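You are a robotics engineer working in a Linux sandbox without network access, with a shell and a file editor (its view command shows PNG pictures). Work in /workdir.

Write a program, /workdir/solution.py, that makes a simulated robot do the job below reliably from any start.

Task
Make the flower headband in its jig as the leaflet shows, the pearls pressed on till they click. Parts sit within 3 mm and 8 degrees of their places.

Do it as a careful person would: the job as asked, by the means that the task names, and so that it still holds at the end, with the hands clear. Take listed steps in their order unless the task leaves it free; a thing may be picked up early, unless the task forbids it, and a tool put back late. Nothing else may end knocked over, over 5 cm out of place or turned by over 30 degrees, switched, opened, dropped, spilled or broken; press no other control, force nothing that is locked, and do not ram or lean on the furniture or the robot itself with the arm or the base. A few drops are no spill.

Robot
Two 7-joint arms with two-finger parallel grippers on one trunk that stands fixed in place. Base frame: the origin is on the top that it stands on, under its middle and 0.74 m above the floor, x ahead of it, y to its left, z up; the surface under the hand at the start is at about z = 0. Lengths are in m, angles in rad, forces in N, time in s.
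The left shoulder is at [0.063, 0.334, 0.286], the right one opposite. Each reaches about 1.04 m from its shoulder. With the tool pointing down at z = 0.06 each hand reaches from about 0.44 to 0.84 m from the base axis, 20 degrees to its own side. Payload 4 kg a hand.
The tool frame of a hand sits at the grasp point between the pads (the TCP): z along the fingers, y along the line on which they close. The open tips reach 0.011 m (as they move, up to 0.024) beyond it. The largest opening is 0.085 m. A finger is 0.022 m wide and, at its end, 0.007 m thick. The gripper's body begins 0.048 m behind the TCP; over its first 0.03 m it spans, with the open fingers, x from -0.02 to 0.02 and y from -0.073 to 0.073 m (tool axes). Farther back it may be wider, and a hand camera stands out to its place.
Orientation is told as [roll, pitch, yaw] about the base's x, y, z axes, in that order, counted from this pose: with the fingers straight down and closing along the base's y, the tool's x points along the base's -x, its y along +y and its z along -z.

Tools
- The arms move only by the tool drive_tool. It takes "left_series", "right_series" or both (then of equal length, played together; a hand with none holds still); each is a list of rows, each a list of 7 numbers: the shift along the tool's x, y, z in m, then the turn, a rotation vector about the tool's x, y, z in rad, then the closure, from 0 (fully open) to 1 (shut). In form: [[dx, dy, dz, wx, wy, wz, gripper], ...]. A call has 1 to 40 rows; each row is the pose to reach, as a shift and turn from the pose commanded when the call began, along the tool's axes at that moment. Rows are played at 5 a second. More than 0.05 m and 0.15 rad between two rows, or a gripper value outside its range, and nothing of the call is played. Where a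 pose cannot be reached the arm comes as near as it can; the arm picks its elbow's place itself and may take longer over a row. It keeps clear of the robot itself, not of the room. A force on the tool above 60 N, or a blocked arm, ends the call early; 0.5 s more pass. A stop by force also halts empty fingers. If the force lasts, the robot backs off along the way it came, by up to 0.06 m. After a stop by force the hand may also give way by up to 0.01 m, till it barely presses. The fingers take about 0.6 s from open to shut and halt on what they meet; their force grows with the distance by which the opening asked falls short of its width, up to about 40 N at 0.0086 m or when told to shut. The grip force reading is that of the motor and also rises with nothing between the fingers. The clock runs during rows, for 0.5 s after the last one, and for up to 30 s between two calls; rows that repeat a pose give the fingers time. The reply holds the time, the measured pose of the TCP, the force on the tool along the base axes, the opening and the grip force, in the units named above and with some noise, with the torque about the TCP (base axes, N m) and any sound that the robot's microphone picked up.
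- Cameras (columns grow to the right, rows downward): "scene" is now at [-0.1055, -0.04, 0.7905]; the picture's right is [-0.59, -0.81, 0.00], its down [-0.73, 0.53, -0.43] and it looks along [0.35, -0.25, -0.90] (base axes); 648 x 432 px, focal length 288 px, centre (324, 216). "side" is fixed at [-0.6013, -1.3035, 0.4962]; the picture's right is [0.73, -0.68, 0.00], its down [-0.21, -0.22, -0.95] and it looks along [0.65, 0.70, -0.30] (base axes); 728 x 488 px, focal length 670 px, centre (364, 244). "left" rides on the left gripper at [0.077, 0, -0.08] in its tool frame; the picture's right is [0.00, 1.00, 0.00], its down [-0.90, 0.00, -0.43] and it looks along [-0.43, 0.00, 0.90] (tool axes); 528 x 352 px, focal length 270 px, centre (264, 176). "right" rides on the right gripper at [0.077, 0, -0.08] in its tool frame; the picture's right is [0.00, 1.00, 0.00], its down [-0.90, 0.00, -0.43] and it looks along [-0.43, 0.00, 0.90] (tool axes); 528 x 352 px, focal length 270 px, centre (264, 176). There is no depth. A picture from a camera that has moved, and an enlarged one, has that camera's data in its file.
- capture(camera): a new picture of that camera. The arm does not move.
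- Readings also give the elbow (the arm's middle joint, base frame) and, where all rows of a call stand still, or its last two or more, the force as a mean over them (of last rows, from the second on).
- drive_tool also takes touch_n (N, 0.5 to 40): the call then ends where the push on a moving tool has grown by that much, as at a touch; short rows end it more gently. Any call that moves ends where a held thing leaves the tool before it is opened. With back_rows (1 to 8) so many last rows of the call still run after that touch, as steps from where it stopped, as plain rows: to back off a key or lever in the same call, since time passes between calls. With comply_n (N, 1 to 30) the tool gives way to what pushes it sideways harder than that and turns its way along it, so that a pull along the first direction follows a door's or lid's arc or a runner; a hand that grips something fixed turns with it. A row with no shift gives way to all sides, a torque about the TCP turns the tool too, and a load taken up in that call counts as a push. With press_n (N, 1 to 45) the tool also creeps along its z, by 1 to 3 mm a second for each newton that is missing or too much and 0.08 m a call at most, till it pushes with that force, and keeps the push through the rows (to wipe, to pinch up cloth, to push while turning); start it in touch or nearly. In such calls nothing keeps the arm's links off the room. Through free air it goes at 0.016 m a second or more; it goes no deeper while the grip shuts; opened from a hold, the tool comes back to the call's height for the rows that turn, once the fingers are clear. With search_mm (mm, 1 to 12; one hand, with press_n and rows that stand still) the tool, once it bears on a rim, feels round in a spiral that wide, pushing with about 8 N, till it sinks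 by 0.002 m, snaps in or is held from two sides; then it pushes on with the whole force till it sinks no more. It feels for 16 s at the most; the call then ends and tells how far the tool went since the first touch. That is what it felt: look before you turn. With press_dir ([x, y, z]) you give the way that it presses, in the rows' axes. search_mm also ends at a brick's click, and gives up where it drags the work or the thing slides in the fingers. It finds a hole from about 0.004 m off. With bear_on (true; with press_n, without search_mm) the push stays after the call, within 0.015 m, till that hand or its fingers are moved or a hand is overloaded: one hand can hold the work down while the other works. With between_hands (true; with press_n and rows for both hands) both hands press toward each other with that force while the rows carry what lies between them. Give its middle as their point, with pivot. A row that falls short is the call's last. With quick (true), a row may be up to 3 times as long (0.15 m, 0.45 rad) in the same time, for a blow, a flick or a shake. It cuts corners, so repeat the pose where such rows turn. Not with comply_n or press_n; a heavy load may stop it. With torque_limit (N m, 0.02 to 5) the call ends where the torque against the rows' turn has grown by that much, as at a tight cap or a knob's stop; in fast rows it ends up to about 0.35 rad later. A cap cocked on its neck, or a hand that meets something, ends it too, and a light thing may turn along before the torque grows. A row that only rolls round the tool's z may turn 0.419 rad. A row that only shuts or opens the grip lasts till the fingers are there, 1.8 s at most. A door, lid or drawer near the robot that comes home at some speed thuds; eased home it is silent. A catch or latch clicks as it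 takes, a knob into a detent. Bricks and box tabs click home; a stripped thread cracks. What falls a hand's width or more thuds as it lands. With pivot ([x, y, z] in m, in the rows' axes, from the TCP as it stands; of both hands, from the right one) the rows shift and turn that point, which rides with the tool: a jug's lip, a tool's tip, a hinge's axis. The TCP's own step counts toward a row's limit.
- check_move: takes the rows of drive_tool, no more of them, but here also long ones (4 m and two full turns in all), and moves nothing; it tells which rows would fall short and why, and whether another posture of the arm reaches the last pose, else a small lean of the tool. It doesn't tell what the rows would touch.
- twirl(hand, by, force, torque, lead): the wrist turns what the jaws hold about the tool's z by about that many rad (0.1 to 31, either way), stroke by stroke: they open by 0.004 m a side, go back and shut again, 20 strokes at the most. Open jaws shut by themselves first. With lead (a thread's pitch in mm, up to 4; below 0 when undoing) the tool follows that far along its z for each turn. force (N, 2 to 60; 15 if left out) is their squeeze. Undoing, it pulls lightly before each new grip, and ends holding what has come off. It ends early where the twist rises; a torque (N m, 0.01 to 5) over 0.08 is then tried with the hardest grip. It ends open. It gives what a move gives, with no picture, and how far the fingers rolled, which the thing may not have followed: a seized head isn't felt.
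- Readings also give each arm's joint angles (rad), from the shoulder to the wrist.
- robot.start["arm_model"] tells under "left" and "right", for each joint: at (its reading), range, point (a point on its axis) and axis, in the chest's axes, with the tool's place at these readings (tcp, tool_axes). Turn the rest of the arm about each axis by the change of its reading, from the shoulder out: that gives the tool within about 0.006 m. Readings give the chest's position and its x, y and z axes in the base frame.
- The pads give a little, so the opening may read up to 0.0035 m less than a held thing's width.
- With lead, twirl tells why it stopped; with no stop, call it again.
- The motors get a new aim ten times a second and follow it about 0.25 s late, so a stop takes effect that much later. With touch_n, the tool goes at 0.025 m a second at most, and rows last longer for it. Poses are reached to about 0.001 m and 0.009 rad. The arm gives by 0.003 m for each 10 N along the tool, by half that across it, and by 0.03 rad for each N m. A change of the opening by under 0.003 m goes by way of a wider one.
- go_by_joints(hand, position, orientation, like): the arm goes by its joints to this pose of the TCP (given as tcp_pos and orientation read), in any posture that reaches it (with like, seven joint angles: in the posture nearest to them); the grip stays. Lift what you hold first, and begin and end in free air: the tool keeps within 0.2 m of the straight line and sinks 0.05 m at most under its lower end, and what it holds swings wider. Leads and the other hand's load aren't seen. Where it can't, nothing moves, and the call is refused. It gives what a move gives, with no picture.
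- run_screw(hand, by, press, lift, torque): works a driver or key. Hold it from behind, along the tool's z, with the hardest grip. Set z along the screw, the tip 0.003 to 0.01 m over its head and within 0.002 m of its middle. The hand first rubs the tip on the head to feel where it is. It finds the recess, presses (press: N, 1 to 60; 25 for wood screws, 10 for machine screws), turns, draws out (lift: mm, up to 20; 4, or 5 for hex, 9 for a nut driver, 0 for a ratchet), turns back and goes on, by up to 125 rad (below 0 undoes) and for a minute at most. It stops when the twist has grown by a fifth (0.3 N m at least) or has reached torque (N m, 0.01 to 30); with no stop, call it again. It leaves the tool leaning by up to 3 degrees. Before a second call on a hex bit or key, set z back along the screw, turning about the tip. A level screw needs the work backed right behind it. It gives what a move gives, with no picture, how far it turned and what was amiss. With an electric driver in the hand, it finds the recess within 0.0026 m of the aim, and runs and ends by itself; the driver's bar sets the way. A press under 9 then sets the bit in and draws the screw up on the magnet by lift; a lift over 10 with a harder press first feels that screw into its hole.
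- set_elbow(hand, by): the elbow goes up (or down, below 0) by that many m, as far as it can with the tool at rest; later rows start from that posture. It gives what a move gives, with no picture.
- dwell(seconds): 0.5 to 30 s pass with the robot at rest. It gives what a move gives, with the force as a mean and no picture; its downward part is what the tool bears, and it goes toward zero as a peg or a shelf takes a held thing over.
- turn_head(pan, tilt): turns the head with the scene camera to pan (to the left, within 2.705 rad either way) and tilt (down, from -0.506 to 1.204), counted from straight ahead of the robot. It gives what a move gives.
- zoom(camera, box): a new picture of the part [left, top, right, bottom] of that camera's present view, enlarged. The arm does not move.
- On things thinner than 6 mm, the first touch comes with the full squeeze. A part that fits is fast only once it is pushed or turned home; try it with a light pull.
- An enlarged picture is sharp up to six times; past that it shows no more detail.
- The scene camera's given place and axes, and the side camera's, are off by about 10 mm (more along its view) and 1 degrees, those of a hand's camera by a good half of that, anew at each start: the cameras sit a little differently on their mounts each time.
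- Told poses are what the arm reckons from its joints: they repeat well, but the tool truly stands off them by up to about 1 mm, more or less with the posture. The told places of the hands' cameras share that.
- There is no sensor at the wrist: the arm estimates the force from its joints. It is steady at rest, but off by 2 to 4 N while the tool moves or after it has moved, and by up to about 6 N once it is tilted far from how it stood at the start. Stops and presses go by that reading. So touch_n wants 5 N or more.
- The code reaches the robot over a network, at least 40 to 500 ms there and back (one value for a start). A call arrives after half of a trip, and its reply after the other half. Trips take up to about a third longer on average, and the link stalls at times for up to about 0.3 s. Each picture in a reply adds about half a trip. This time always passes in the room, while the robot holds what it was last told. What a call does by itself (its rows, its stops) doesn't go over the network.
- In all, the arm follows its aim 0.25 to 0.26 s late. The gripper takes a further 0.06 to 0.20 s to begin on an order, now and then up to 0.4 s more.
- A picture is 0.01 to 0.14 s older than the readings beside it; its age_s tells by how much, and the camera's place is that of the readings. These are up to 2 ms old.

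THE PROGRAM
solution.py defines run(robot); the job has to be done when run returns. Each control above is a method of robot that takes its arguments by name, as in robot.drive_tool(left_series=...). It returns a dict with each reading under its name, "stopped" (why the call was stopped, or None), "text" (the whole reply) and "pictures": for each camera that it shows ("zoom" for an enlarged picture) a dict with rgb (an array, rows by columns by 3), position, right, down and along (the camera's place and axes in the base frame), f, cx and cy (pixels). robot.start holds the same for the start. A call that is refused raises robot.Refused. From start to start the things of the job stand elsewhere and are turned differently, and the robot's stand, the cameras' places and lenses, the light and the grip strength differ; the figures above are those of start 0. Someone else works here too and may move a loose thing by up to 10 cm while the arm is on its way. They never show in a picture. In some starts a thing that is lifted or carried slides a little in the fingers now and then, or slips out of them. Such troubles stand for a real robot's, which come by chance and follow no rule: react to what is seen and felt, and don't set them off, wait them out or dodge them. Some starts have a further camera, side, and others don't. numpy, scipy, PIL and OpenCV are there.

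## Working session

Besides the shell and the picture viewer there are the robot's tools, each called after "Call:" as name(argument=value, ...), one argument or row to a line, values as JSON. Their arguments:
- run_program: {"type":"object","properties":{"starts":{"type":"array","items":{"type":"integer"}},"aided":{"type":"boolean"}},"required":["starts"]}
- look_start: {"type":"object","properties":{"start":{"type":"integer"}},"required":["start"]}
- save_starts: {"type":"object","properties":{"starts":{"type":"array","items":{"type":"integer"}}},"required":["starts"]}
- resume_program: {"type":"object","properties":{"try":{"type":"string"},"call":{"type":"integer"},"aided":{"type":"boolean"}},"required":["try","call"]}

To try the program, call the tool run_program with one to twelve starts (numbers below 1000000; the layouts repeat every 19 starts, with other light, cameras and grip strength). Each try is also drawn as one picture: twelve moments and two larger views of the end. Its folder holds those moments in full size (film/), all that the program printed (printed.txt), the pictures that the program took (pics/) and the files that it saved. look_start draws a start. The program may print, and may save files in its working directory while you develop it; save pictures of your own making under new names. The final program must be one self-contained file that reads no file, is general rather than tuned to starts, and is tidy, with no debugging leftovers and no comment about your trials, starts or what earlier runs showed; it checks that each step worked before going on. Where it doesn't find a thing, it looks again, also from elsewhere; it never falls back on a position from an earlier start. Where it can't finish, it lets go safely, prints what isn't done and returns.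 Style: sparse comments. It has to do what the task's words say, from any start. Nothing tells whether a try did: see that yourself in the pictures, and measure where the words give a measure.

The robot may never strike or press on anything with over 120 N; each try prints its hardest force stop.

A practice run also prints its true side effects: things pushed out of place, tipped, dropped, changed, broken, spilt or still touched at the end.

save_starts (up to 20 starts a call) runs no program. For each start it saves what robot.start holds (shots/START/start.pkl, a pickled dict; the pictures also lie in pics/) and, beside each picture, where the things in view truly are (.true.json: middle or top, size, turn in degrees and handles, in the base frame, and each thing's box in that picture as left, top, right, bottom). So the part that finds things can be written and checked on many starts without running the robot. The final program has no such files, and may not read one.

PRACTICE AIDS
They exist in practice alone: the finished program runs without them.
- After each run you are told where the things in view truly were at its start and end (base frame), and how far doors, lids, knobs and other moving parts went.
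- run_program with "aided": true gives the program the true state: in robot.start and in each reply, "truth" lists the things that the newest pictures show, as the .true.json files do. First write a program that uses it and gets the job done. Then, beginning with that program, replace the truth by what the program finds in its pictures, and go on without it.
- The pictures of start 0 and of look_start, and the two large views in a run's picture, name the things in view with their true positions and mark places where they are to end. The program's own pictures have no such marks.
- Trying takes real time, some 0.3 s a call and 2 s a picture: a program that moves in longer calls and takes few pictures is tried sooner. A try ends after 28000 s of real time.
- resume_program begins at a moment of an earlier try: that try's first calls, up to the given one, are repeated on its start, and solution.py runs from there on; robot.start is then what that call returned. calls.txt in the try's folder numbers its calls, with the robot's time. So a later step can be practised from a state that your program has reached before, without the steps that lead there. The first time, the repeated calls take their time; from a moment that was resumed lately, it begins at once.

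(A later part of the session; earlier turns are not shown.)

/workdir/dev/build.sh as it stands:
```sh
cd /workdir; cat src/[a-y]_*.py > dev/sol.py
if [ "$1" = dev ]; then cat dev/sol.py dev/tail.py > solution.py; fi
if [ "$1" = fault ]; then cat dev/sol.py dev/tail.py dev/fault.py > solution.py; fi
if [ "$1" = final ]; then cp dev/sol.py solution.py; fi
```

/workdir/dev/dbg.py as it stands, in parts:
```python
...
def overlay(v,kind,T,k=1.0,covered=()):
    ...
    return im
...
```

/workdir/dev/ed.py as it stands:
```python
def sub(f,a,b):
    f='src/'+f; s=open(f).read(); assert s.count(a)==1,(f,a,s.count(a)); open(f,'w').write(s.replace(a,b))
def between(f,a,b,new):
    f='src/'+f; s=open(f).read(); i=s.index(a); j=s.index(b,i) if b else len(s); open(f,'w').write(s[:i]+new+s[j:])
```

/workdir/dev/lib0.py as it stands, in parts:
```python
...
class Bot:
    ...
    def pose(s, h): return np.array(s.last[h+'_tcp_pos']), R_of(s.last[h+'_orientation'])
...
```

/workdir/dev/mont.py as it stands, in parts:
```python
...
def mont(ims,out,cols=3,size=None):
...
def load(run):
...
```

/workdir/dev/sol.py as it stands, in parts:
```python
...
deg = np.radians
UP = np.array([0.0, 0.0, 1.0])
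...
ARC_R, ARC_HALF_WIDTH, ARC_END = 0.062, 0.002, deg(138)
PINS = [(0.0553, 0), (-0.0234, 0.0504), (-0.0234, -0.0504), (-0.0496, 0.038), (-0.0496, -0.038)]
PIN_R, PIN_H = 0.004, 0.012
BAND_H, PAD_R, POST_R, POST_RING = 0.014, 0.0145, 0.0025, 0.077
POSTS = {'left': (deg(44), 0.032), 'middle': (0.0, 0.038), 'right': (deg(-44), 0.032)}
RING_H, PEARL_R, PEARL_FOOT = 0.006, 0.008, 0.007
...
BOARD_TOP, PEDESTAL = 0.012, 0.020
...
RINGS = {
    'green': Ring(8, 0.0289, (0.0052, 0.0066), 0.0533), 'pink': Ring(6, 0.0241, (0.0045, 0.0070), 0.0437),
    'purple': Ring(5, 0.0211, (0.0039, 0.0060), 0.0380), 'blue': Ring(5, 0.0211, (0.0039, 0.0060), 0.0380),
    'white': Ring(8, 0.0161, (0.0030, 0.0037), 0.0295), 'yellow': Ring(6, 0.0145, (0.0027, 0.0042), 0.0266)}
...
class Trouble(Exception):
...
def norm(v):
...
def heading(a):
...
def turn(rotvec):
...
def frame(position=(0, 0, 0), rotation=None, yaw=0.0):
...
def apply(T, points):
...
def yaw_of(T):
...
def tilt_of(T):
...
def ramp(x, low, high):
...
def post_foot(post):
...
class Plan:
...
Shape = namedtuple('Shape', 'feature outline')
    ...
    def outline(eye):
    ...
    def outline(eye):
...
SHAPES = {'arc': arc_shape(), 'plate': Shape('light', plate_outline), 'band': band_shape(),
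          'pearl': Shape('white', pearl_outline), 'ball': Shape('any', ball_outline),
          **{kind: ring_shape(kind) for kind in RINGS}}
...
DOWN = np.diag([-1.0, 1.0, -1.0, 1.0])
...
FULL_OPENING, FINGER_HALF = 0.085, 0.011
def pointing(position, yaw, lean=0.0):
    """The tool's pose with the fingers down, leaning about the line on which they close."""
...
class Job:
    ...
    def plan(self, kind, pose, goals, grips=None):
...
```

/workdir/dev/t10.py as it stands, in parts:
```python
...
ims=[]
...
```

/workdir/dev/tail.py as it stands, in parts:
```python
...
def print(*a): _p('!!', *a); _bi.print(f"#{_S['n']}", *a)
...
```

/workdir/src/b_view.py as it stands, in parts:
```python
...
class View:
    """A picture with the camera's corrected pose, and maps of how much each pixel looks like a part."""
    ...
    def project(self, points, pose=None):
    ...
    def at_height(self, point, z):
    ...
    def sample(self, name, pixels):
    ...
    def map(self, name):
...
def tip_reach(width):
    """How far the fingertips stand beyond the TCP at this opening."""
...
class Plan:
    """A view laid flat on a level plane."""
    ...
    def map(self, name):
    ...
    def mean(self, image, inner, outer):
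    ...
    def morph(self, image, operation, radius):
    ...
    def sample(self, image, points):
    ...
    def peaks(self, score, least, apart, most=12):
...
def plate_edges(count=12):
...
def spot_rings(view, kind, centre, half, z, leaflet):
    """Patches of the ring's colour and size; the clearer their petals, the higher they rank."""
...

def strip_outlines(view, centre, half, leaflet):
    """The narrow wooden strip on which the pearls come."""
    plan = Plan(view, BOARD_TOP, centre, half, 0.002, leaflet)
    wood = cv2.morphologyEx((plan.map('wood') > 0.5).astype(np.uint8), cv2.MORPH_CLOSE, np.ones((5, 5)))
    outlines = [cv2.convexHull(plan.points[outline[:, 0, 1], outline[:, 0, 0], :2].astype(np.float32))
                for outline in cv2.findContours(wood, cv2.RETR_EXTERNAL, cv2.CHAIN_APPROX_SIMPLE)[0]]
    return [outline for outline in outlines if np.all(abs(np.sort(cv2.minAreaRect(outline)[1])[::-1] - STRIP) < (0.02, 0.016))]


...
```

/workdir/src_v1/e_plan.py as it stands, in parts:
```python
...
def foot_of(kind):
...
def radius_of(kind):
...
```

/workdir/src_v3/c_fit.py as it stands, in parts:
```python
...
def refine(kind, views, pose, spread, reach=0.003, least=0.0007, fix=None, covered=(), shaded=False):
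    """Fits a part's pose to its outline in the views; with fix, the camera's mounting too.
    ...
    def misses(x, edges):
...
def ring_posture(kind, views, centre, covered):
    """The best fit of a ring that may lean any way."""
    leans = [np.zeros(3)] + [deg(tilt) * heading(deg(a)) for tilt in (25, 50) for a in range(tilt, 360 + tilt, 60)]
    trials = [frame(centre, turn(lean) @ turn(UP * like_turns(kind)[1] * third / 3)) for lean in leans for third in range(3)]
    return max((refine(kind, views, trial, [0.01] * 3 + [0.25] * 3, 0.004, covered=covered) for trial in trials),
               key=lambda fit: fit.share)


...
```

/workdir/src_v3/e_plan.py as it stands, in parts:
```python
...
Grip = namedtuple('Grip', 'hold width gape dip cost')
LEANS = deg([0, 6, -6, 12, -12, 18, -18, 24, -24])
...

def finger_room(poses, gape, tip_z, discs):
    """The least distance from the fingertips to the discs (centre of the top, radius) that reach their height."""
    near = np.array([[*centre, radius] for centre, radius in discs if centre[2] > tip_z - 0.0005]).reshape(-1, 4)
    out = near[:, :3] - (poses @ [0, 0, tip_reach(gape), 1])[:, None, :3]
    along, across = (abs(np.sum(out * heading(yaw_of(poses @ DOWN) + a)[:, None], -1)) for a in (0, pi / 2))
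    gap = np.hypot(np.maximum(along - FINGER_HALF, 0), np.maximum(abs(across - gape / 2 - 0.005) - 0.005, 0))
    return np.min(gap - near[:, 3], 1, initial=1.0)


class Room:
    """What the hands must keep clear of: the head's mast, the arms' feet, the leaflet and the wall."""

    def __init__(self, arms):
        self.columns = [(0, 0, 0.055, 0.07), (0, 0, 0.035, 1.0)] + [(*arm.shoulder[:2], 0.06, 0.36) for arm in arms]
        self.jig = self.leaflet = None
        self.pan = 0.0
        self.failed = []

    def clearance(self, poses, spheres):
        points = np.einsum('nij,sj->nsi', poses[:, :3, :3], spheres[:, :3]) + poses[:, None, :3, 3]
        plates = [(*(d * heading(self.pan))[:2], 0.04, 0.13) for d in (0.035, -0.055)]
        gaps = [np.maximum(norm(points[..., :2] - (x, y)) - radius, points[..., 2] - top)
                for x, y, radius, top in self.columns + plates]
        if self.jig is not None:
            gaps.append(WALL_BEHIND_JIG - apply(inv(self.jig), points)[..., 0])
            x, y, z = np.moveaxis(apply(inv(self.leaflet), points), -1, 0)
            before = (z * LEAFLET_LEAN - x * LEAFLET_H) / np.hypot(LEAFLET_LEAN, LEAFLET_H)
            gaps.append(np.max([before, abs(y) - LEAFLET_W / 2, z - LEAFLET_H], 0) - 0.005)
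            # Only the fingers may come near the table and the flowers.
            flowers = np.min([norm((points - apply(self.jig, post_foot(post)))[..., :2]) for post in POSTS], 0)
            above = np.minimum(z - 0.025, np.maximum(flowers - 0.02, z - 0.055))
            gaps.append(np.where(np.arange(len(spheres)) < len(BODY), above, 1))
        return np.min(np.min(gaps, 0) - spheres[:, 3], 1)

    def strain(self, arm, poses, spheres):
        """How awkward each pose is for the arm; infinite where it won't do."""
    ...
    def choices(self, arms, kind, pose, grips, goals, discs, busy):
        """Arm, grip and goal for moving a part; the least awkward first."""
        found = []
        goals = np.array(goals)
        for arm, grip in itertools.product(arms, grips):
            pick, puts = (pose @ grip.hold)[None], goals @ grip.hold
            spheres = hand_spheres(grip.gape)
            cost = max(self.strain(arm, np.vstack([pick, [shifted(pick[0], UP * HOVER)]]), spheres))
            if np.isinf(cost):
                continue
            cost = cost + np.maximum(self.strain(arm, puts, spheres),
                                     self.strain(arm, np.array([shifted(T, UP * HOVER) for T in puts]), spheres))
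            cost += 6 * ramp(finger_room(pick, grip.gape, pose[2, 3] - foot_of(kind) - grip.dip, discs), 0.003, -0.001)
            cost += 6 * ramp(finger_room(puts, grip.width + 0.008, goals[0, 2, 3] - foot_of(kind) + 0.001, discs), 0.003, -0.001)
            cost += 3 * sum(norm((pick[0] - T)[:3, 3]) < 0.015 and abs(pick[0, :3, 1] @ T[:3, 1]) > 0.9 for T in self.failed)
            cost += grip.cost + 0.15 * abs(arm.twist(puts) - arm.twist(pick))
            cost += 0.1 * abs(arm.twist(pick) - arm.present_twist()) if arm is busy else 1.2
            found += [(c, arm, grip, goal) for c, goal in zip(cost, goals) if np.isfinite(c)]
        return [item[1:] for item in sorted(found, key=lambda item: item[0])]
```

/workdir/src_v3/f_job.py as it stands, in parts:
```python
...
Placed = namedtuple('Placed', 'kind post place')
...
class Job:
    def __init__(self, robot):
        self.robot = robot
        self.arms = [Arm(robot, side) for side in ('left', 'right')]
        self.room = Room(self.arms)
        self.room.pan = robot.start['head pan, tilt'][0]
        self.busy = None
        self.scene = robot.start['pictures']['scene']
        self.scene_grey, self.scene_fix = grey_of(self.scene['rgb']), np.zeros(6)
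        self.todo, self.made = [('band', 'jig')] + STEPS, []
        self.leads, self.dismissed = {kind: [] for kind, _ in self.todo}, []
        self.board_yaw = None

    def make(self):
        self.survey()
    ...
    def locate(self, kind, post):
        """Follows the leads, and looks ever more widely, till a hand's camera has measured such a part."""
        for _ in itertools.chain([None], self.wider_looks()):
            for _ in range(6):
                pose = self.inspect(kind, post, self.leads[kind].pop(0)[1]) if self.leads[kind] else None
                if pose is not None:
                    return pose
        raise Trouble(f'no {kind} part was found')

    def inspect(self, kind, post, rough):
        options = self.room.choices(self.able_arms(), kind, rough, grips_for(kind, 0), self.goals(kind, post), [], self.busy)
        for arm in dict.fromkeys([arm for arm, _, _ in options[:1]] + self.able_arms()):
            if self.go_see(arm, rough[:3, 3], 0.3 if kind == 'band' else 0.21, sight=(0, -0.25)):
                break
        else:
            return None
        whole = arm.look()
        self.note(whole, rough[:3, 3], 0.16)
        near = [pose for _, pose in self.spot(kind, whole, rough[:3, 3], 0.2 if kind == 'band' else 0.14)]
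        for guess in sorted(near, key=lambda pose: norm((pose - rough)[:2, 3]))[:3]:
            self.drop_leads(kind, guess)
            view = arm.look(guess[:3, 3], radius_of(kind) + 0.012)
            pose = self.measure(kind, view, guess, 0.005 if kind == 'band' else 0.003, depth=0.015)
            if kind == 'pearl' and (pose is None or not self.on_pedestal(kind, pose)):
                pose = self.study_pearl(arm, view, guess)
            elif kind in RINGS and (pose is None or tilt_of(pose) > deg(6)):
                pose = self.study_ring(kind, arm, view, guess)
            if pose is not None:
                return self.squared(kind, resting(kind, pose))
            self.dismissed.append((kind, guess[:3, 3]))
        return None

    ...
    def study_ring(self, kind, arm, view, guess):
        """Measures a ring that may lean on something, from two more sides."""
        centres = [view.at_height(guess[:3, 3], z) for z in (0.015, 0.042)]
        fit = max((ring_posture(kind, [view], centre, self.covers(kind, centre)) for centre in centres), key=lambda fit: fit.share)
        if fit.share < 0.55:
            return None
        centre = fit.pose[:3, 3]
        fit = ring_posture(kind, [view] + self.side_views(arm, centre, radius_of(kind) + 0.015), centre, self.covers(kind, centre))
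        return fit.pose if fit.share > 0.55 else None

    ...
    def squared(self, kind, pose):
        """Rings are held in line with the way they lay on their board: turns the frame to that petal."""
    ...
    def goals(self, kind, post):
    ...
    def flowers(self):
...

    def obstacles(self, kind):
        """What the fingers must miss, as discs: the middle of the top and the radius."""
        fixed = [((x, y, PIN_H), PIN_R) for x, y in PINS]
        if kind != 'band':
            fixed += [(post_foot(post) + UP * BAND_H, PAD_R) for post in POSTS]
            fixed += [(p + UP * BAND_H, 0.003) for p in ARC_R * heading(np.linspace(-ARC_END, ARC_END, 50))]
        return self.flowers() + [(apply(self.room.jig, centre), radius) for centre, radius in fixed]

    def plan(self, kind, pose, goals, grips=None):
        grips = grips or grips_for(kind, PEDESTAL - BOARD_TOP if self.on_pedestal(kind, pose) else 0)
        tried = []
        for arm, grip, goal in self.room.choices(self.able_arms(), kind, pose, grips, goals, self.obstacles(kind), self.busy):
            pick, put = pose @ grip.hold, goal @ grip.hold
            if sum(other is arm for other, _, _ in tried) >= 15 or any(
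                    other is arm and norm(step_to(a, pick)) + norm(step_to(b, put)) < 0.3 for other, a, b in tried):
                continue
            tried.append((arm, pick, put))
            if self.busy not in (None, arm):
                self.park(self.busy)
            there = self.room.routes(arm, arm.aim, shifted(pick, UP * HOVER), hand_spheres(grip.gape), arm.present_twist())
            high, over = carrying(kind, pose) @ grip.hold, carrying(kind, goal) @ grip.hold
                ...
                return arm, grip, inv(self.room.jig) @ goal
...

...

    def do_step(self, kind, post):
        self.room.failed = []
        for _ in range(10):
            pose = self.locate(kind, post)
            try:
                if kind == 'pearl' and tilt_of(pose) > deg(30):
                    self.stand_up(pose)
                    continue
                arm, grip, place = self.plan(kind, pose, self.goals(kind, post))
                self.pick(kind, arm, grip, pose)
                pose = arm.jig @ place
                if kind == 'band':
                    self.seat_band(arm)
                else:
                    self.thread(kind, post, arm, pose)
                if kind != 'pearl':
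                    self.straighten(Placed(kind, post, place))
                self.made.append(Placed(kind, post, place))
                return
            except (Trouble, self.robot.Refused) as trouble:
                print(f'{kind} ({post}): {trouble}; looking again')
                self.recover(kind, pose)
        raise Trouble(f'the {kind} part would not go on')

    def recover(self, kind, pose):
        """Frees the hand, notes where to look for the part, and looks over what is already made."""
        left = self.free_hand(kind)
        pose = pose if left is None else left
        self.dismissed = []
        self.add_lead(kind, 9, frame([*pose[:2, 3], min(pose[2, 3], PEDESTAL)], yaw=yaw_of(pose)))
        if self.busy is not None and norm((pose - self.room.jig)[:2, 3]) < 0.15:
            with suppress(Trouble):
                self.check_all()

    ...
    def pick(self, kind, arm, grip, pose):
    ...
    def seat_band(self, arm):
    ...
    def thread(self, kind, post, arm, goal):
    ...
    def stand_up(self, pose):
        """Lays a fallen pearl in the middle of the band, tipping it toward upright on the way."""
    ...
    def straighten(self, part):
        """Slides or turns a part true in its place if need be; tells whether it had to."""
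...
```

View /workdir/dev/a.png

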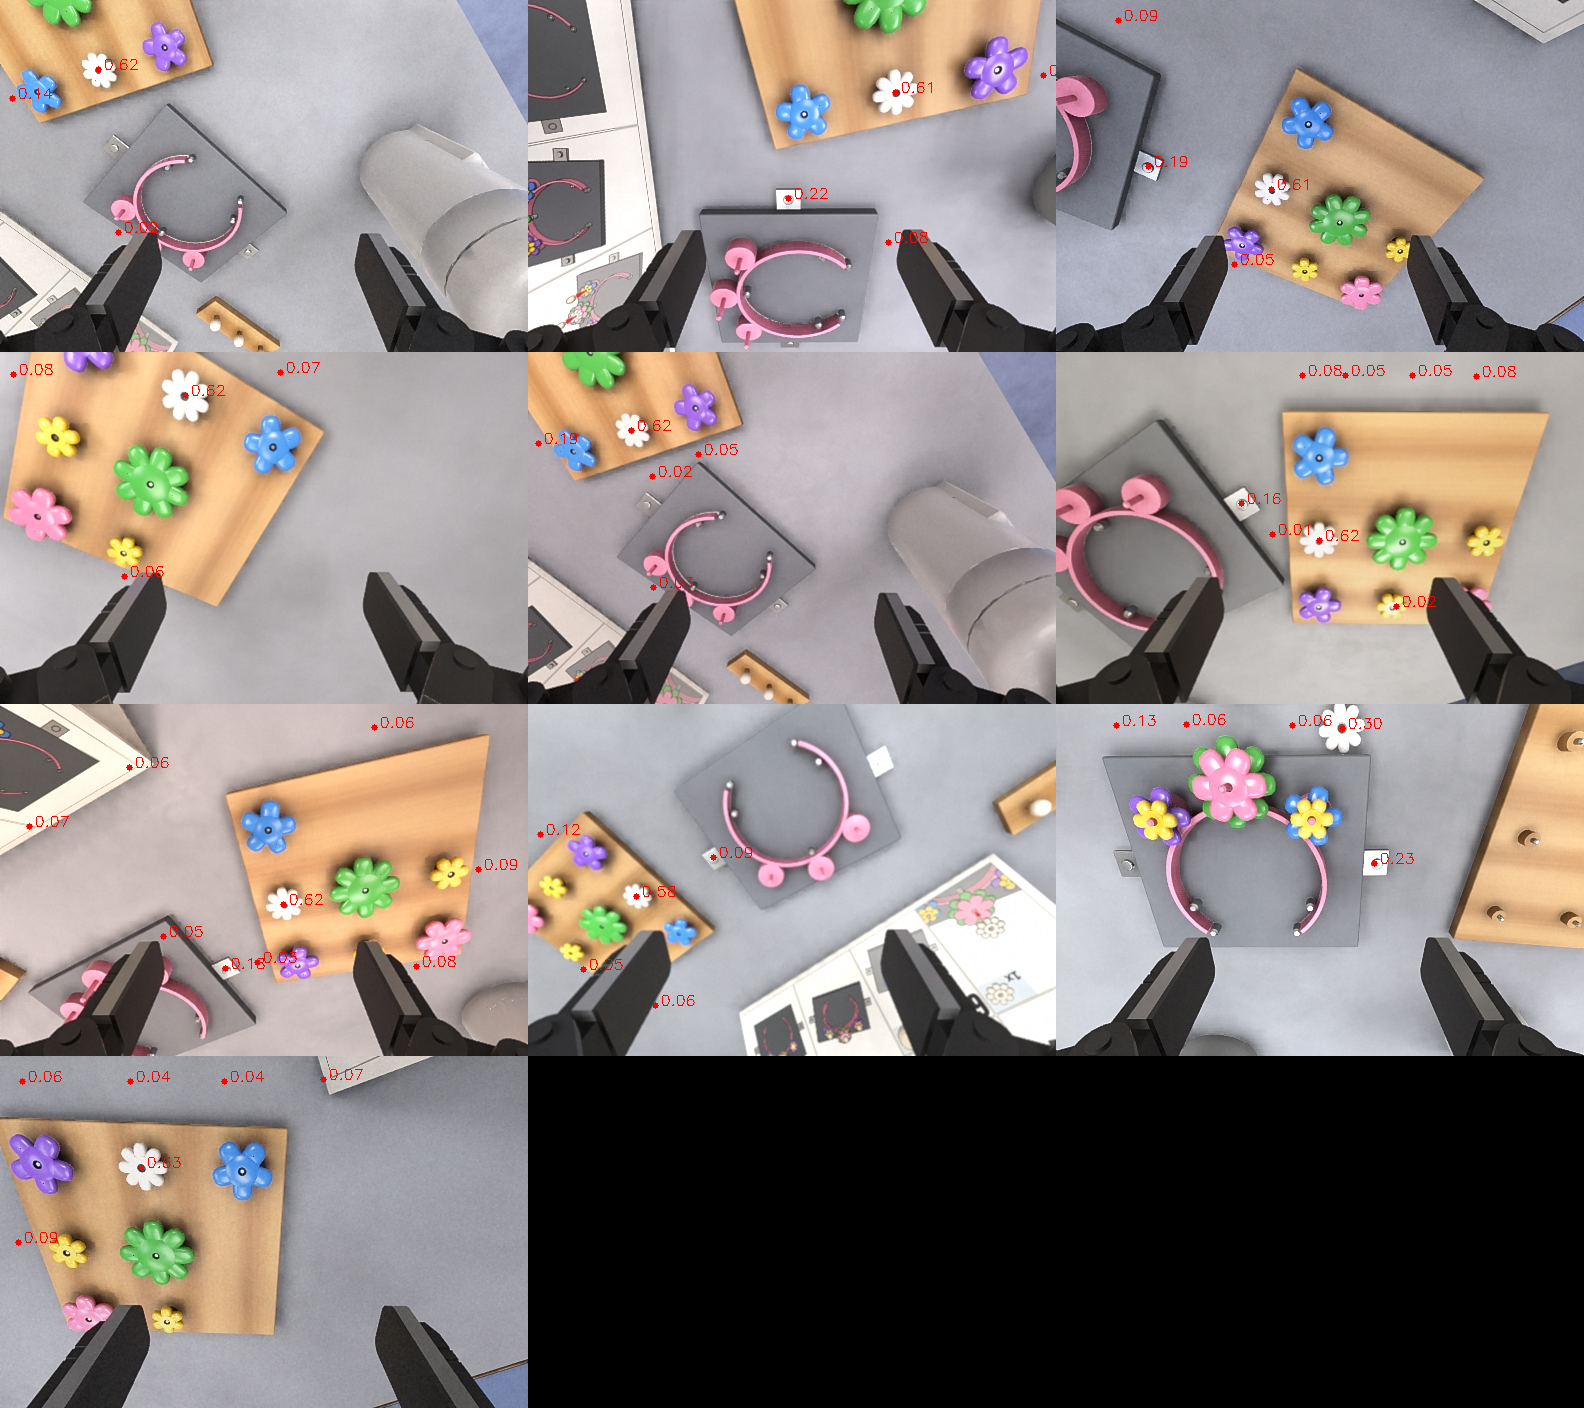

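```bash
cd /workdir && export OMP_NUM_THREADS=1 && cp dev/sol.py dev/sol_old.py && PYTHONPATH=dev python3 - <<'E'
from ed import *
between('b_view.py','    like = plan.map(kind)\n    if kind','def strip_outlines','''    like = colour = plan.map(kind)
    if kind == 'white':
        like = ramp(plan.morph(colour, cv2.MORPH_TOPHAT, 1.2 * ring.tip), 0.05, 0.35) * ramp(colour, 0.7, 1.0)
    solid = plan.morph(like, cv2.MORPH_CLOSE, 0.004)
    score = plan.mean(solid, 0, 0.8 * ring.tip) - plan.mean(solid, 1.15 * ring.tip, 1.5 * ring.tip)
    angles = np.linspace(0, 2 * pi, 96, endpoint=False)
    rim = ring.tip * heading(angles)
    nearby = np.array([(x, y, 0) for x in range(-2, 3) for y in range(-2, 3)]) * 0.05 * ring.tip
    found = []
    for value, p in plan.peaks(score, 0.25, ring.tip, 20):
        within, beyond = (np.percentile(plan.sample(colour, p + share * rim), 78) for share in (0.5, 1.35))
        if within < beyond + 0.1:
            continue
        around = plan.sample(like, p + nearby[:, None, None] + np.linspace(0.72, 1.08, 10)[:, None, None] * rim)
        around = (around[:, :-2] + around[:, 1:-1] + around[:, 2:]) / 3
        petals = np.mean(around * np.exp(1j * ring.petals * angles), -1)
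        clarity = abs(petals) / (around.std(-1) + 0.04)
        best = np.unravel_index(clarity.argmax(), clarity.shape)
        p = p + nearby[best[0]] * (clarity[best] > 0.35)
        found.append((value * clarity[best], frame(p, yaw=np.angle(petals[best]) / ring.petals)))
    return sorted(found, key=lambda item: -item[0])


''')
between('c_fit.py','        # The outline runs where','    return Shape(kind, outline)','''        # The outline runs where the sight line grazes the rounded edge.
        surface = np.cross(points - eye, np.cross(UP, normals) * np.sign(-eye[2]))
        surface /= norm(surface)[:, None]
        return points + 0.45 * RING_H * (surface - normals), surface, np.cross(points - eye, surface) / norm(eye)
''')
E
sh dev/build.sh; python3 dev/v3.py white yellow pink green blue purple
cat > dev/v5.py <<'E'
from dbg import *
import sol_old
for k in ('yellow',):
    for eye in ([0.05,0.02,0.15],[0.1,0.1,0.03]):
        a=SHAPES[k].outline(np.array(eye)); b=sol_old.SHAPES[k].outline(np.array(eye)); print(abs(a[0]-b[0]).max(), np.sum(a[1]*b[1],1).min())
E
python3 dev/v5.py
```

```text
15/20:p23 blue 0 True e=3.6 rank 0 s=0.57 1
15/22:p23 pink 0 True e=5.0 rank 0 s=0.21 1
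15/28:p85 white 180 False e=5.7 rank 1 s=0.15 4
white 30 found 30.0 cands 3.0 err 1.29 score [0.15 0.52 0.61]
purple 30 found 30.0 cands 1.0 err 1.06 score [0.47 0.56 0.59]
blue 29 found 29.0 cands 1.0 err 1.11 score [0.48 0.54 0.57]
green 32 found 32.0 cands 1.0 err 1.13 score [0.48 0.58 0.61]
yellow 61 found 61.0 cands 1.8 err 1.27 score [0.08 0.28 0.58]
pink 31 found 31.0 cands 1.1 err 1.29 score [0.21 0.5  0.59]
0.0053917751844308245 -0.9999996642093429
0.005302361162127458 -0.9964931854180124
```

```bash
cd /workdir && export OMP_NUM_THREADS=1 && PYTHONPATH=dev python3 - <<'E'
from ed import *
sub('c_fit.py',"np.cross(points - eye, np.cross(UP, normals) * np.sign(-eye[2]))","np.cross(points - eye, np.cross(UP, normals)) * np.copysign(1, eye[2])")
sub('c_fit.py',"for tilt in (25, 50) for a in range(tilt, 360 + tilt, 60)]","for tilt in (25, 50, 85) for a in range(tilt, 360 + tilt, 45)]")
E
sh dev/build.sh; python3 dev/v5.py; cat > dev/v6.py <<'E'
from dbg import *
import time
S=pickle.load(open('dev/spots.pkl','rb')); ims=[]
for o in [o for o in S if o['kind']=='yellow' and o['tilt']>10]:
    p=dict(o['pic']); p['rgb']=cv2.imdecode(p['rgb'],1); v=View(p,o['grey']); v.pose=o['cam']; v.hand=o['hand']; k=o['kind']
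    F=spot_rings(v,k,o['c'],0.14,PEDESTAL-0.003,o['leaflet'])
    g=min((T[:3,3] for s,T in F),key=lambda q:norm(q-o['c'])); t0=time.time()
    for z in (0.015,0.042):
        f=ring_posture(k,[v],v.at_height(g,z),())
        print(o['id'],z,(f.pose[:3,3]-o['c'])*1000,np.degrees(tilt_of(f.pose)).round(),round(f.share,2),f.pose[:3,2],round(time.time()-t0,1))
        im=overlay(v,k,f.pose,6); x,y=(v.project(o['c'])*6).astype(int); ims.append(im[max(y-150,0):y+150,max(x-150,0):x+150])
mont(ims,'dev/a.png',4,(300,300))
E
python3 dev/v6.py
```

```text
1.734723475976807e-18 0.9111569785931246
1.734723475976807e-18 0.18930293277010263
14/9:p53 0.015 [-1.29 -0.45 -2.13] 41.0 0.94 [0.59 0.3  0.75] 1.4
14/9:p53 0.042 [-1.12 -0.38 -1.48] 42.0 0.92 [0.59 0.3  0.75] 2.8
14/9:p61 0.015 [-2.27 -0.42 -2.21] 43.0 0.94 [0.6  0.34 0.73] 1.6
14/9:p61 0.042 [-2.17 -0.45 -1.98] 44.0 0.95 [0.61 0.32 0.72] 2.7
14/9:p62 0.015 [-1.16 -0.54 -3.08] 41.0 0.99 [0.58 0.3  0.76] 1.5
14/9:p62 0.042 [-0.8  -0.34 -1.39] 42.0 0.97 [0.6  0.3  0.74] 3.0
15/25:p53 0.015 [-1.01 -1.84 -5.5 ] 90.0 0.86 [-0.59  0.81 -0.01] 1.7
15/25:p53 0.042 [-0.81 -0.77 -2.85] 91.0 0.85 [-0.58  0.81 -0.01] 3.0
15/25:p64 0.015 [ -5.12  -7.32 -14.67] 89.0 0.72 [-0.58  0.82  0.01] 1.8
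15/25:p64 0.042 [-2.79 -4.04 -7.87] 69.0 0.73 [ 0.69 -0.63  0.36] 3.3
15/25:p66 0.015 [ -8.83  -2.77 -14.15] 89.0 0.84 [ 0.58 -0.81  0.01] 1.6
15/25:p66 0.042 [-3.91 -0.5  -5.07] 90.0 0.87 [ 0.57 -0.82  0.  ] 3.0
15/27:p121 0.015 [ 1.87 -0.48 -3.27] 91.0 0.77 [-0.33  0.94 -0.02] 1.7
15/27:p121 0.042 [ 1.81 -0.26 -1.72] 92.0 0.78 [-0.33  0.94 -0.03] 3.2
15/27:p127 0.015 [-0.57 -0.08 -2.89] 93.0 0.76 [ 0.31 -0.95 -0.06] 1.3
15/27:p127 0.042 [ 1.6  -0.06  0.77] 91.0 0.81 [ 0.31 -0.95 -0.02] 2.8
15/27:p131 0.015 [ 2.03 -0.83  0.22] 28.0 0.71 [ 0.36 -0.3   0.89] 1.7
15/27:p131 0.042 [ 1.79 -1.65 -1.38] 90.0 0.75 [-0.35  0.94  0.01] 3.1
```

View /workdir/dev/a.png

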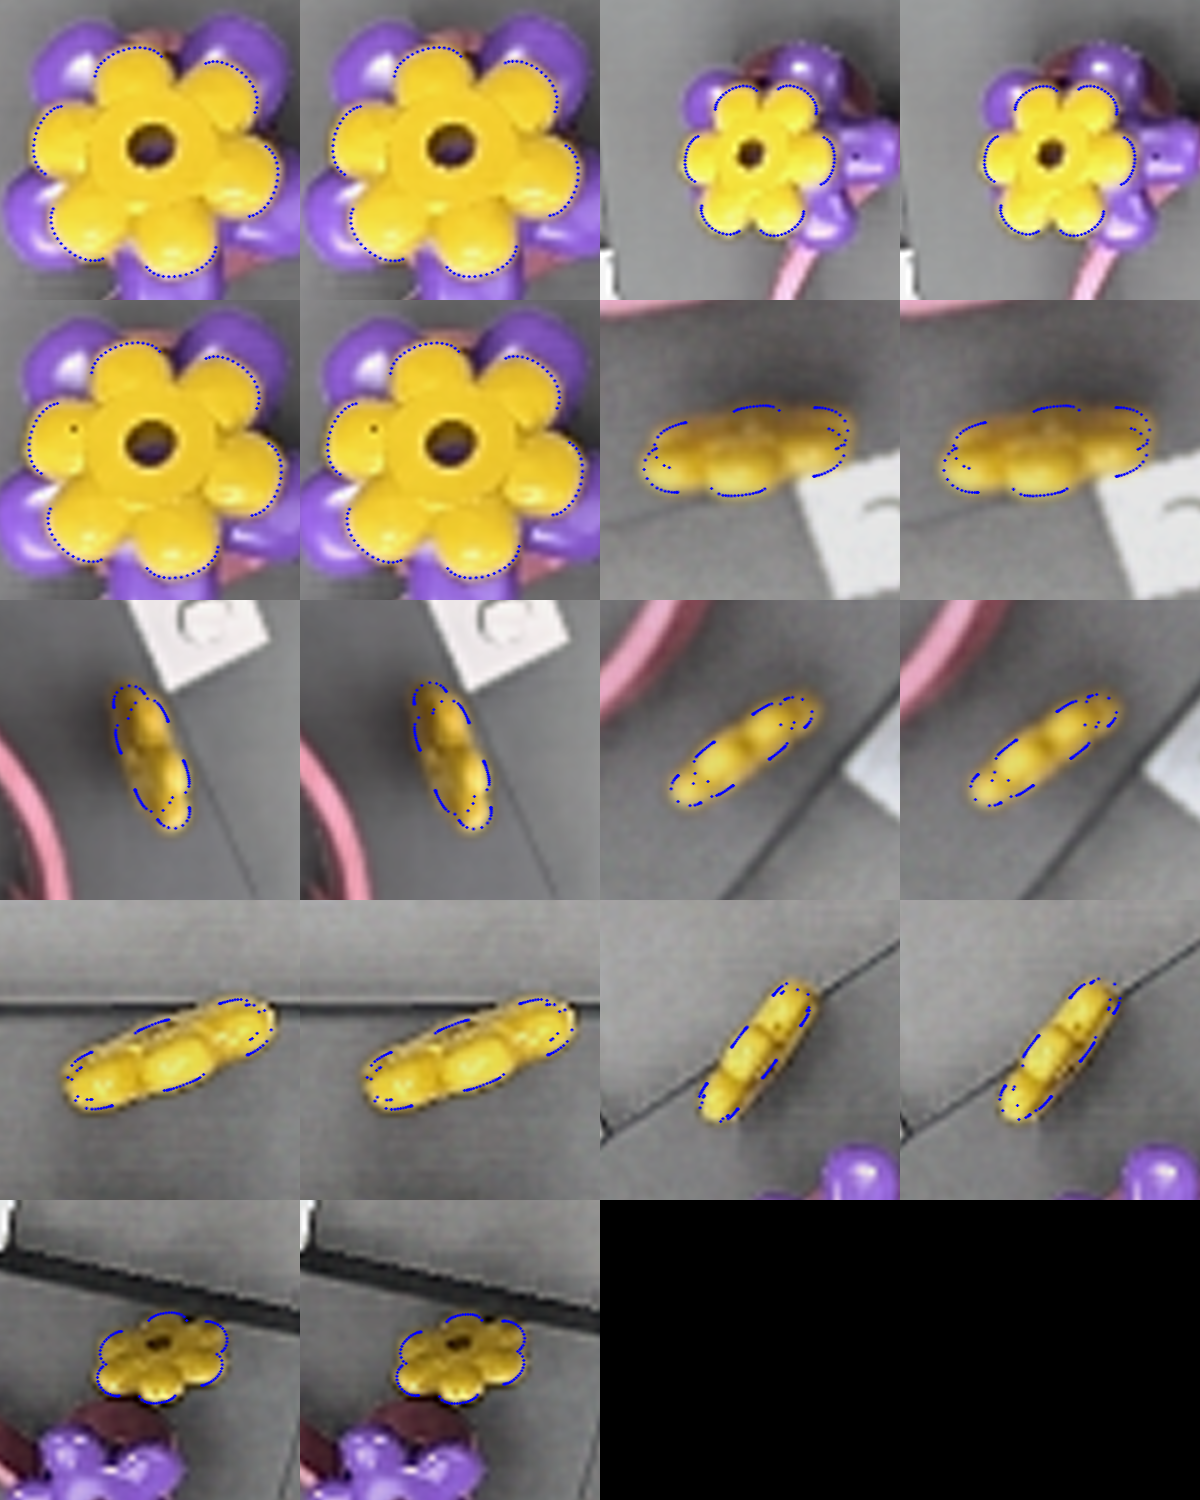

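```bash
cd /workdir && export OMP_NUM_THREADS=1 && python3 - <<'E'
import sys; sys.path.insert(0,'dev')
from dbg import *
for s in (20,22,24,26,27,29,30):
    L=load(f'15/{s}'); T=L['log'][-1][3]['truth']
    print(s, 'jig est',L['jig'][:2,3]*1000, np.degrees(yaw_of(L['jig'])).round(1), {k:v*1000 for k,v in L['fix'].items()})
    print('   ',[(t['name'][:8],np.round(np.array(t['centre'])*1000).astype(int).tolist(),t['yaw']) for t in T if 'ring' in t['name'] or 'jig' in t['name'] or 'band' in t['name']])
print(T[0])
E
grep "calibrate plate\|calibrate arc" runs/015_start20/log.txt | cut -c1-200
```

```text
20 jig est [272.41 -74.79] 0.1 {'left': array([-2.24, -0.68,  1.67,  1.33,  7.98, -9.11]), 'right': array([ 6.83, -1.71, -8.6 , -2.62,  5.34,  8.16])}
    [('headband', [292, -75, 31], -91.0), ('leaf rin', [347, -75, 29], -91.0), ('large pe', [347, -75, 35], -150.0), ('small pe', [347, -75, 41], 136.0), ('medium p', [326, -21, 29], -91.0), ('small pe', [326, -21, 35], -91.0), ('medium p', [324, -129, 29], 52.0), ('small pe', [325, -128, 35], -90.0)]
22 jig est [269.25 -75.09] 0.1 {'left': array([ 5.52, -0.92, -1.41, 11.28, -3.62,  2.31]), 'right': array([  4.9 ,  -2.41,   0.08,  -7.25, -13.17,   0.87])}
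    [('headband', [292, -74, 31], -90.0), ('leaf rin', [347, -74, 29], -134.0), ('large pe', [348, -74, 35], -90.0), ('small pe', [348, -74, 41], -90.0), ('medium p', [326, -21, 29], -90.0), ('small pe', [326, -21, 35], -90.0), ('medium p', [326, -127, 29], -91.0), ('small pe', [326, -127, 35], -91.0)]
24 jig est [218.6   76.51] -0.4 {'left': array([-3.05,  3.36, 18.96,  7.44, -7.  , -3.37]), 'right': array([ 2.6 , -0.87,  5.66, -3.69, -1.14, -5.83])}
    [('headband', [241, 75, 31], -91.0), ('leaf rin', [296, 74, 29], -46.0), ('large pe', [210, 75, 15], -90.0), ('small pe', [156, -74, 23], -87.0), ('medium p', [275, 128, 29], -19.0), ('small pe', [275, 128, 35], -31.0), ('medium p', [274, 21, 29], -91.0), ('small pe', [274, 21, 35], -30.0)]
26 jig est [270.47  25.73] 0.1 {'left': array([ 1.99, -3.37,  5.41, -2.3 , -0.28, -6.51]), 'right': array([ 8.32,  5.25,  9.8 , 13.72, -3.83, -1.06])}
    [('headband', [292, 25, 31], -90.0), ('leaf rin', [347, 25, 29], -134.0), ('large pe', [347, 25, 35], -30.0), ('small pe', [347, 25, 41], -45.0), ('medium p', [326, 78, 29], -18.0), ('small pe', [326, 78, 35], -30.0), ('medium p', [325, -28, 29], -90.0), ('small pe', [326, -28, 35], -31.0)]
27 jig est [ 271.4  -375.12] 0.1 {'left': array([-2.69, -1.02, -7.45,  1.3 ,  7.08,  8.94]), 'right': array([  5.45,  -2.4 , -16.48,   0.44,   2.67,   6.29])}
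    [('headband', [292, -375, 31], -90.0), ('leaf rin', [347, -374, 29], 179.0), ('large pe', [147, -668, 23], -115.0), ('small pe', [267, -574, 23], -115.0), ('medium p', [325, -321, 29], -18.0), ('small pe', [325, -428, 35], -91.0), ('medium p', [325, -428, 29], -90.0), ('small pe', [330, -283, 25], 19.0)]
29 jig est [ 270.04 -174.24] 0.6 {'left': array([ 4.17, -0.23,  4.51,  4.38,  1.04, -0.71]), 'right': array([ 1.04, -3.42, 17.15, -1.41, -4.53, -1.62])}
    [('headband', [292, -175, 31], -89.0), ('leaf rin', [347, -174, 29], -44.0), ('large pe', [346, -174, 35], -29.0), ('small pe', [346, -174, 41], -89.0), ('medium p', [324, -121, 29], -88.0), ('small pe', [324, -121, 35], -30.0), ('medium p', [326, -228, 29], -87.0), ('small pe', [326, -228, 35], -89.0)]
30 jig est [269.99 125.9 ] -0.0 {'left': array([-1.48, -0.76, -2.91,  3.93, -2.31,  3.72]), 'right': array([ 4.54, -2.93, 12.81, -3.63, -2.1 , -4.47])}
    [('headband', [292, 124, 31], -90.0), ('leaf rin', [347, 124, 29], -45.0), ('large pe', [347, 124, 35], -30.0), ('small pe', [347, 124, 41], -44.0), ('medium p', [326, 178, 29], -19.0), ('small pe', [326, 178, 35], -30.0), ('medium p', [326, 71, 29], -18.0), ('small pe', [325, 71, 35], -30.0)]
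{'name': 'headband', 'centre': [0.292, 0.124, 0.031], 'size': [0.136, 0.139, 0.038], 'yaw': -90.0, 'tilt': 0, 'foot_top_z': [0.012, 0.05]}
    fit0 calibrate arc x1 p=[269.59 -74.31  12.  ] yaw=0.0 d=[-1.91  0.69  0.  ] [ 0. -0.  0.] share=0.97 [-0.04 -0.11  1.29  6.08 -1.4  -0.66] 
    fit1 calibrate arc x2 p=[269.38 -74.01  12.  ] yaw=-0.0 d=[-0.22  0.3   0.  ] [-0. -0. -0.] share=0.96 [-0.19 -1.26  1.07  2.78  0.14 -0.39] 
    fit2 calibrate arc x3 p=[270.33 -74.25  12.  ] yaw=-0.0 d=[ 0.95 -0.24  0.  ] [ 0.  0. -0.] share=0.96 [-2.13 -0.62  1.79  1.53  8.04 -9.58] 
    fit3 calibrate arc x4 p=[270.45 -74.3   12.  ] yaw=-0.0 d=[ 0.12 -0.04  0.  ] [ 0.  0. -0.] share=0.95 [-2.42 -0.47  1.65  1.86  8.77 -9.2 ] 
    fit4 calibrate arc x5 p=[270.45 -74.38  12.  ] yaw=-0.0 d=[ 0.   -0.08  0.  ] [ 0. -0.  0.] share=0.96 [-2.42 -0.84  1.67  0.66  8.5  -8.91] 
    fit5 calibrate arc x6 p=[270.41 -74.37  12.  ] yaw=-0.0 d=[-0.04  0.    0.  ] [ 0. -0. -0.] share=0.93 [-2.24 -0.66  1.66  1.39  7.97 -9.09] 
    fit6 calibrate plate x6 p=[269.82 -74.19  12.  ] yaw=0.2 d=[-0.59  0.18  0.  ] [ 0.   -0.    0.18] share=0.25  
    fit7 calibrate arc x6 p=[270.41 -74.37  12.  ] yaw=0.2 d=[-0.  0.  0.] [ 0. -0. -0.] share=0.92 [-2.24 -0.68  1.67  1.33  7.98 -9.11] 
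    fit8 calibrate arc x1 p=[270.65 -81.91  12.  ] yaw=-0.0 d=[-1.76  0.96 -0.  ] [-0. -0. -0.] share=0.97 [-0.02  1.57 -7.71  6.78  3.84  1.85] 
    fit9 calibrate arc x2 p=[271.38 -75.52  12.  ] yaw=-0.0 d=[ 0.73  6.38 -0.  ] [-0. -0. -0.] share=0.96 [ 7.05  1.28 -7.93  8.69  1.13  3.02] 
    fit10 calibrate arc x3 p=[271.63 -74.95  12.  ] yaw=-0.0 d=[ 0.25  0.57 -0.  ] [-0. -0. -0.] share=0.96 [ 7.03 -0.35 -8.34  2.81  3.36  2.94] 
    fit11 calibrate arc x4 p=[271.67 -75.19  12.  ] yaw=-0.0 d=[ 0.04 -0.24 -0.  ] [-0.  0. -0.] share=0.83 [ 7.84  1.33 -7.67  8.54  0.51  0.83] 
    fit12 calibrate arc x5 p=[272.38 -74.77  12.  ] yaw=-0.0 d=[ 0.71  0.42 -0.  ] [-0.  0.  0.] share=0.77 [ 6.97 -1.86 -8.69 -3.25  4.73  8.11] 
    fit13 calibrate arc x6 p=[272.51 -74.86  12.  ] yaw=-0.0 d=[ 0.13 -0.09 -0.  ] [-0.  0.  0.] share=0.63 [ 4.95 -2.06 -8.01 -3.68 12.64  9.66] 
    fit14 calibrate plate x6 p=[272.93 -74.68  12.  ] yaw=0.1 d=[0.42 0.17 0.  ] [ 0.   -0.    0.06] share=0.18  
    fit15 calibrate arc x6 p=[272.41 -74.79  12.  ] yaw=0.1 d=[-0.1   0.06 -0.  ] [0. 0. 0.] share=0.66 [ 6.83 -1.71 -8.6  -2.62  5.34  8.16] 
```

```bash
cd /workdir && export OMP_NUM_THREADS=1 && PYTHONPATH=dev python3 - <<'E'
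from ed import *
sub('b_view.py','def strip_outlines(','''def boards_near(view, centre):
    plan = Plan(view, BOARD_TOP, centre, 0.06, 0.003)
    return plan.points[plan.mean(plan.map('wood') > 0.5, 0, 0.012) > 0.5]


def strip_outlines(''')
sub('c_fit.py','''    return max((refine(kind, views, trial, [0.01] * 3 + [0.25] * 3, 0.004, covered=covered) for trial in trials),
               key=lambda fit: fit.share)
''','''    fits = [refine(kind, views, trial, [0.01] * 3 + [0.25] * 3, 0.004, covered=covered) for trial in trials]
    best = max(fits, key=lambda fit: fit.share)
    return best._replace(pose=best.pose @ frame(rotation=turn([pi * (best.pose[2, 2] < 0), 0, 0])))
''')
between('e_plan.py','def finger_room(','class Room:','''def finger_room(poses, gape, tip_z, discs):
    """The least distance from the fingertips to the discs (x, y, top, radius) that reach their height."""
    near = discs[discs[:, 2] > tip_z - 0.0005]
    out = near[:, :3] - (poses @ [0, 0, tip_reach(gape), 1])[:, None, :3]
    along, across = (abs(np.sum(out * heading(yaw_of(poses @ DOWN) + a)[:, None], -1)) for a in (0, pi / 2))
    gap = np.hypot(np.maximum(along - FINGER_HALF, 0), np.maximum(abs(across - gape / 2 - 0.005) - 0.005, 0))
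    return np.min(gap - near[:, 3], 1, initial=1.0)


def grip_room(kind, pose, grip, discs):
    return finger_room((pose @ grip.hold)[None], grip.gape, pose[2, 3] - foot_of(kind) - grip.dip, discs)[0]


def drags_for(kind, pose, discs, liked):
    """Ways to draw a fallen part along under the shut fingertips: their shift, and a grip on its top. The best first."""
    centre, downhill = pose[:3, 3], pose[:3, 2] * (1, 1, 0) * (kind in RINGS)
    half = foot_of(kind) + radius_of(kind) * norm(downhill)
    near = discs[discs[:, 2] > centre[2] - half + 0.003]
    found = []
    for yaw, behind in itertools.product(deg(np.arange(0, 360, 15)), (0.0045, 0.0075, FINGER_HALF)):
        way = heading(yaw)
        tips = (FINGER_HALF - behind) * way + UP * half
        grips = [Grip(pointing(tips, yaw + flip, lean) @ frame(UP * -tip_reach(0)), 0, 0, -half - foot_of(kind) + 0.002, 0)
                 for flip in (0, pi) for lean in LEANS[:5]]
        room = grip_room(kind, frame(centre), grips[0], discs)
        free = [np.min(norm((near[:, :3] - centre - d * way)[:, :2]) - near[:, 3], initial=radius_of(kind) + d)
                for d in (0.004, 0.012, 0.024)]
        slope = downhill @ way if norm(downhill) < 0.95 else abs(downhill @ way)
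        # A pearl rolls back under the fingertips by half their way.
        stroke = 2 * behind - 0.003
        found.append((sum(free) + 0.5 * stroke + 5 * min(room, 0) + 0.05 * slope + liked(way), stroke * way, grips))
    return [item[1:] for item in sorted(found, key=lambda item: -item[0])]


''')
sub('e_plan.py',"cost += 6 * ramp(finger_room(pick, grip.gape, pose[2, 3] - foot_of(kind) - grip.dip, discs), 0.003, -0.001)","cost += 6 * ramp(grip_room(kind, pose, grip, discs), 0.003, -0.001)")
sub('f_job.py',"        self.board_yaw = None\n","        self.board_yaw = None\n        self.boards, self.pedestals = [], []\n")
sub('f_job.py',"self.goals(kind, post), [], self.busy)","self.goals(kind, post),\n                                    np.empty((0, 4)), self.busy)")
sub('f_job.py',"""            if pose is not None:
                return self.squared(""","""            if pose is not None:
                self.boards = boards_near(whole, pose[:3, 3])
                return self.squared(""")
sub('f_job.py',"return fit.pose if fit.share > 0.55 else None","return fit.pose if fit.share > 0.6 else None")
between('f_job.py','    def obstacles(','    def plan(','''    def obstacles(self, kind):
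        """What the fingers must miss, as discs: x, y, top and radius."""
        edge, out = plate_edges(30)
        on_jig = [((x, y, PIN_H), PIN_R) for x, y in PINS] + [(p, 0.006) for p in edge - 0.006 * out]
        if kind != 'band':
            on_jig += [(post_foot(post) + UP * BAND_H, PAD_R) for post in POSTS]
            on_jig += [(p + UP * BAND_H, 0.003) for p in ARC_R * heading(np.linspace(-ARC_END, ARC_END, 50))]
        discs = [(apply(self.room.jig, centre), radius) for centre, radius in on_jig]
        discs += self.flowers() + [(p, 0.002) for p in self.boards] + [(p, 0.005) for p in self.pedestals]
        return np.array([[*centre, radius] for centre, radius in discs])

''')
between('f_job.py','    def do_step(','    def recover(','''    def do_step(self, kind, post):
        self.room.failed, misses, drags = [], [], []
        for _ in range(16):
            pose = self.locate(kind, post)
            point = pose[:3, 3]
            missed = sum(norm(point - other) < 0.01 for other in misses)
            tried = [way for other, way in drags if norm(point - other) < 0.003]
            try:
                if self.has_fallen(kind, pose) and missed + 2 * self.is_hemmed_in(kind, pose) > 2 * len(tried) + 1:
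                    drags.append((point, self.drag_clear(kind, pose, tried)))
                elif kind == 'pearl' and tilt_of(pose) > deg(30):
                    self.stand_up(pose)
                else:
                    return self.put_on(kind, post, pose)
            except (Trouble, self.robot.Refused) as trouble:
                print(f'{kind} ({post}): {trouble}; looking again')
                misses.append(point)
                self.recover(kind, point)
        raise Trouble(f'the {kind} part would not go on')

    def put_on(self, kind, post, pose):
        arm, grip, place = self.plan(kind, pose, self.goals(kind, post))
        self.pick(kind, arm, grip, pose)
        if kind == 'band':
            self.seat_band(arm)
        else:
            self.thread(kind, post, arm, arm.jig @ place)
        if kind != 'pearl':
            self.straighten(Placed(kind, post, place))
        self.made.append(Placed(kind, post, place))

''')
E
grep -n "def recover" -A24 src/f_job.py
```

```text
372:    def recover(self, kind, pose):
373-        """Frees the hand, notes where to look for the part, and looks over what is already made."""
374-        left = self.free_hand(kind)
375-        pose = pose if left is None else left
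376-        self.dismissed = []
377-        self.add_lead(kind, 9, frame([*pose[:2, 3], min(pose[2, 3], PEDESTAL)], yaw=yaw_of(pose)))
378-        if self.busy is not None and norm((pose - self.room.jig)[:2, 3]) < 0.15:
379-            with suppress(Trouble):
380-                self.check_all()
381-
382-    def free_hand(self, kind):
383-        """Sets down what the hand holds and draws back; tells where it had the part last."""
384-        arm, left = self.busy, None
385-        if arm is not None and arm.held is not None:
386-            with suppress(Trouble):
387-                if arm.is_holding():
388-                    self.set_down(kind, arm)
389-            left = arm.pose @ arm.held
390-            arm.let_go()
391-        if arm is not None and arm.aim[2, 3] < 0.1:
392-            arm.rise(HOVER)
393-        return left
394-
395-    def set_down(self, kind, arm):
396-        """Lowers what the hand holds till it rests; over the jig, in the free middle of the band."""
```

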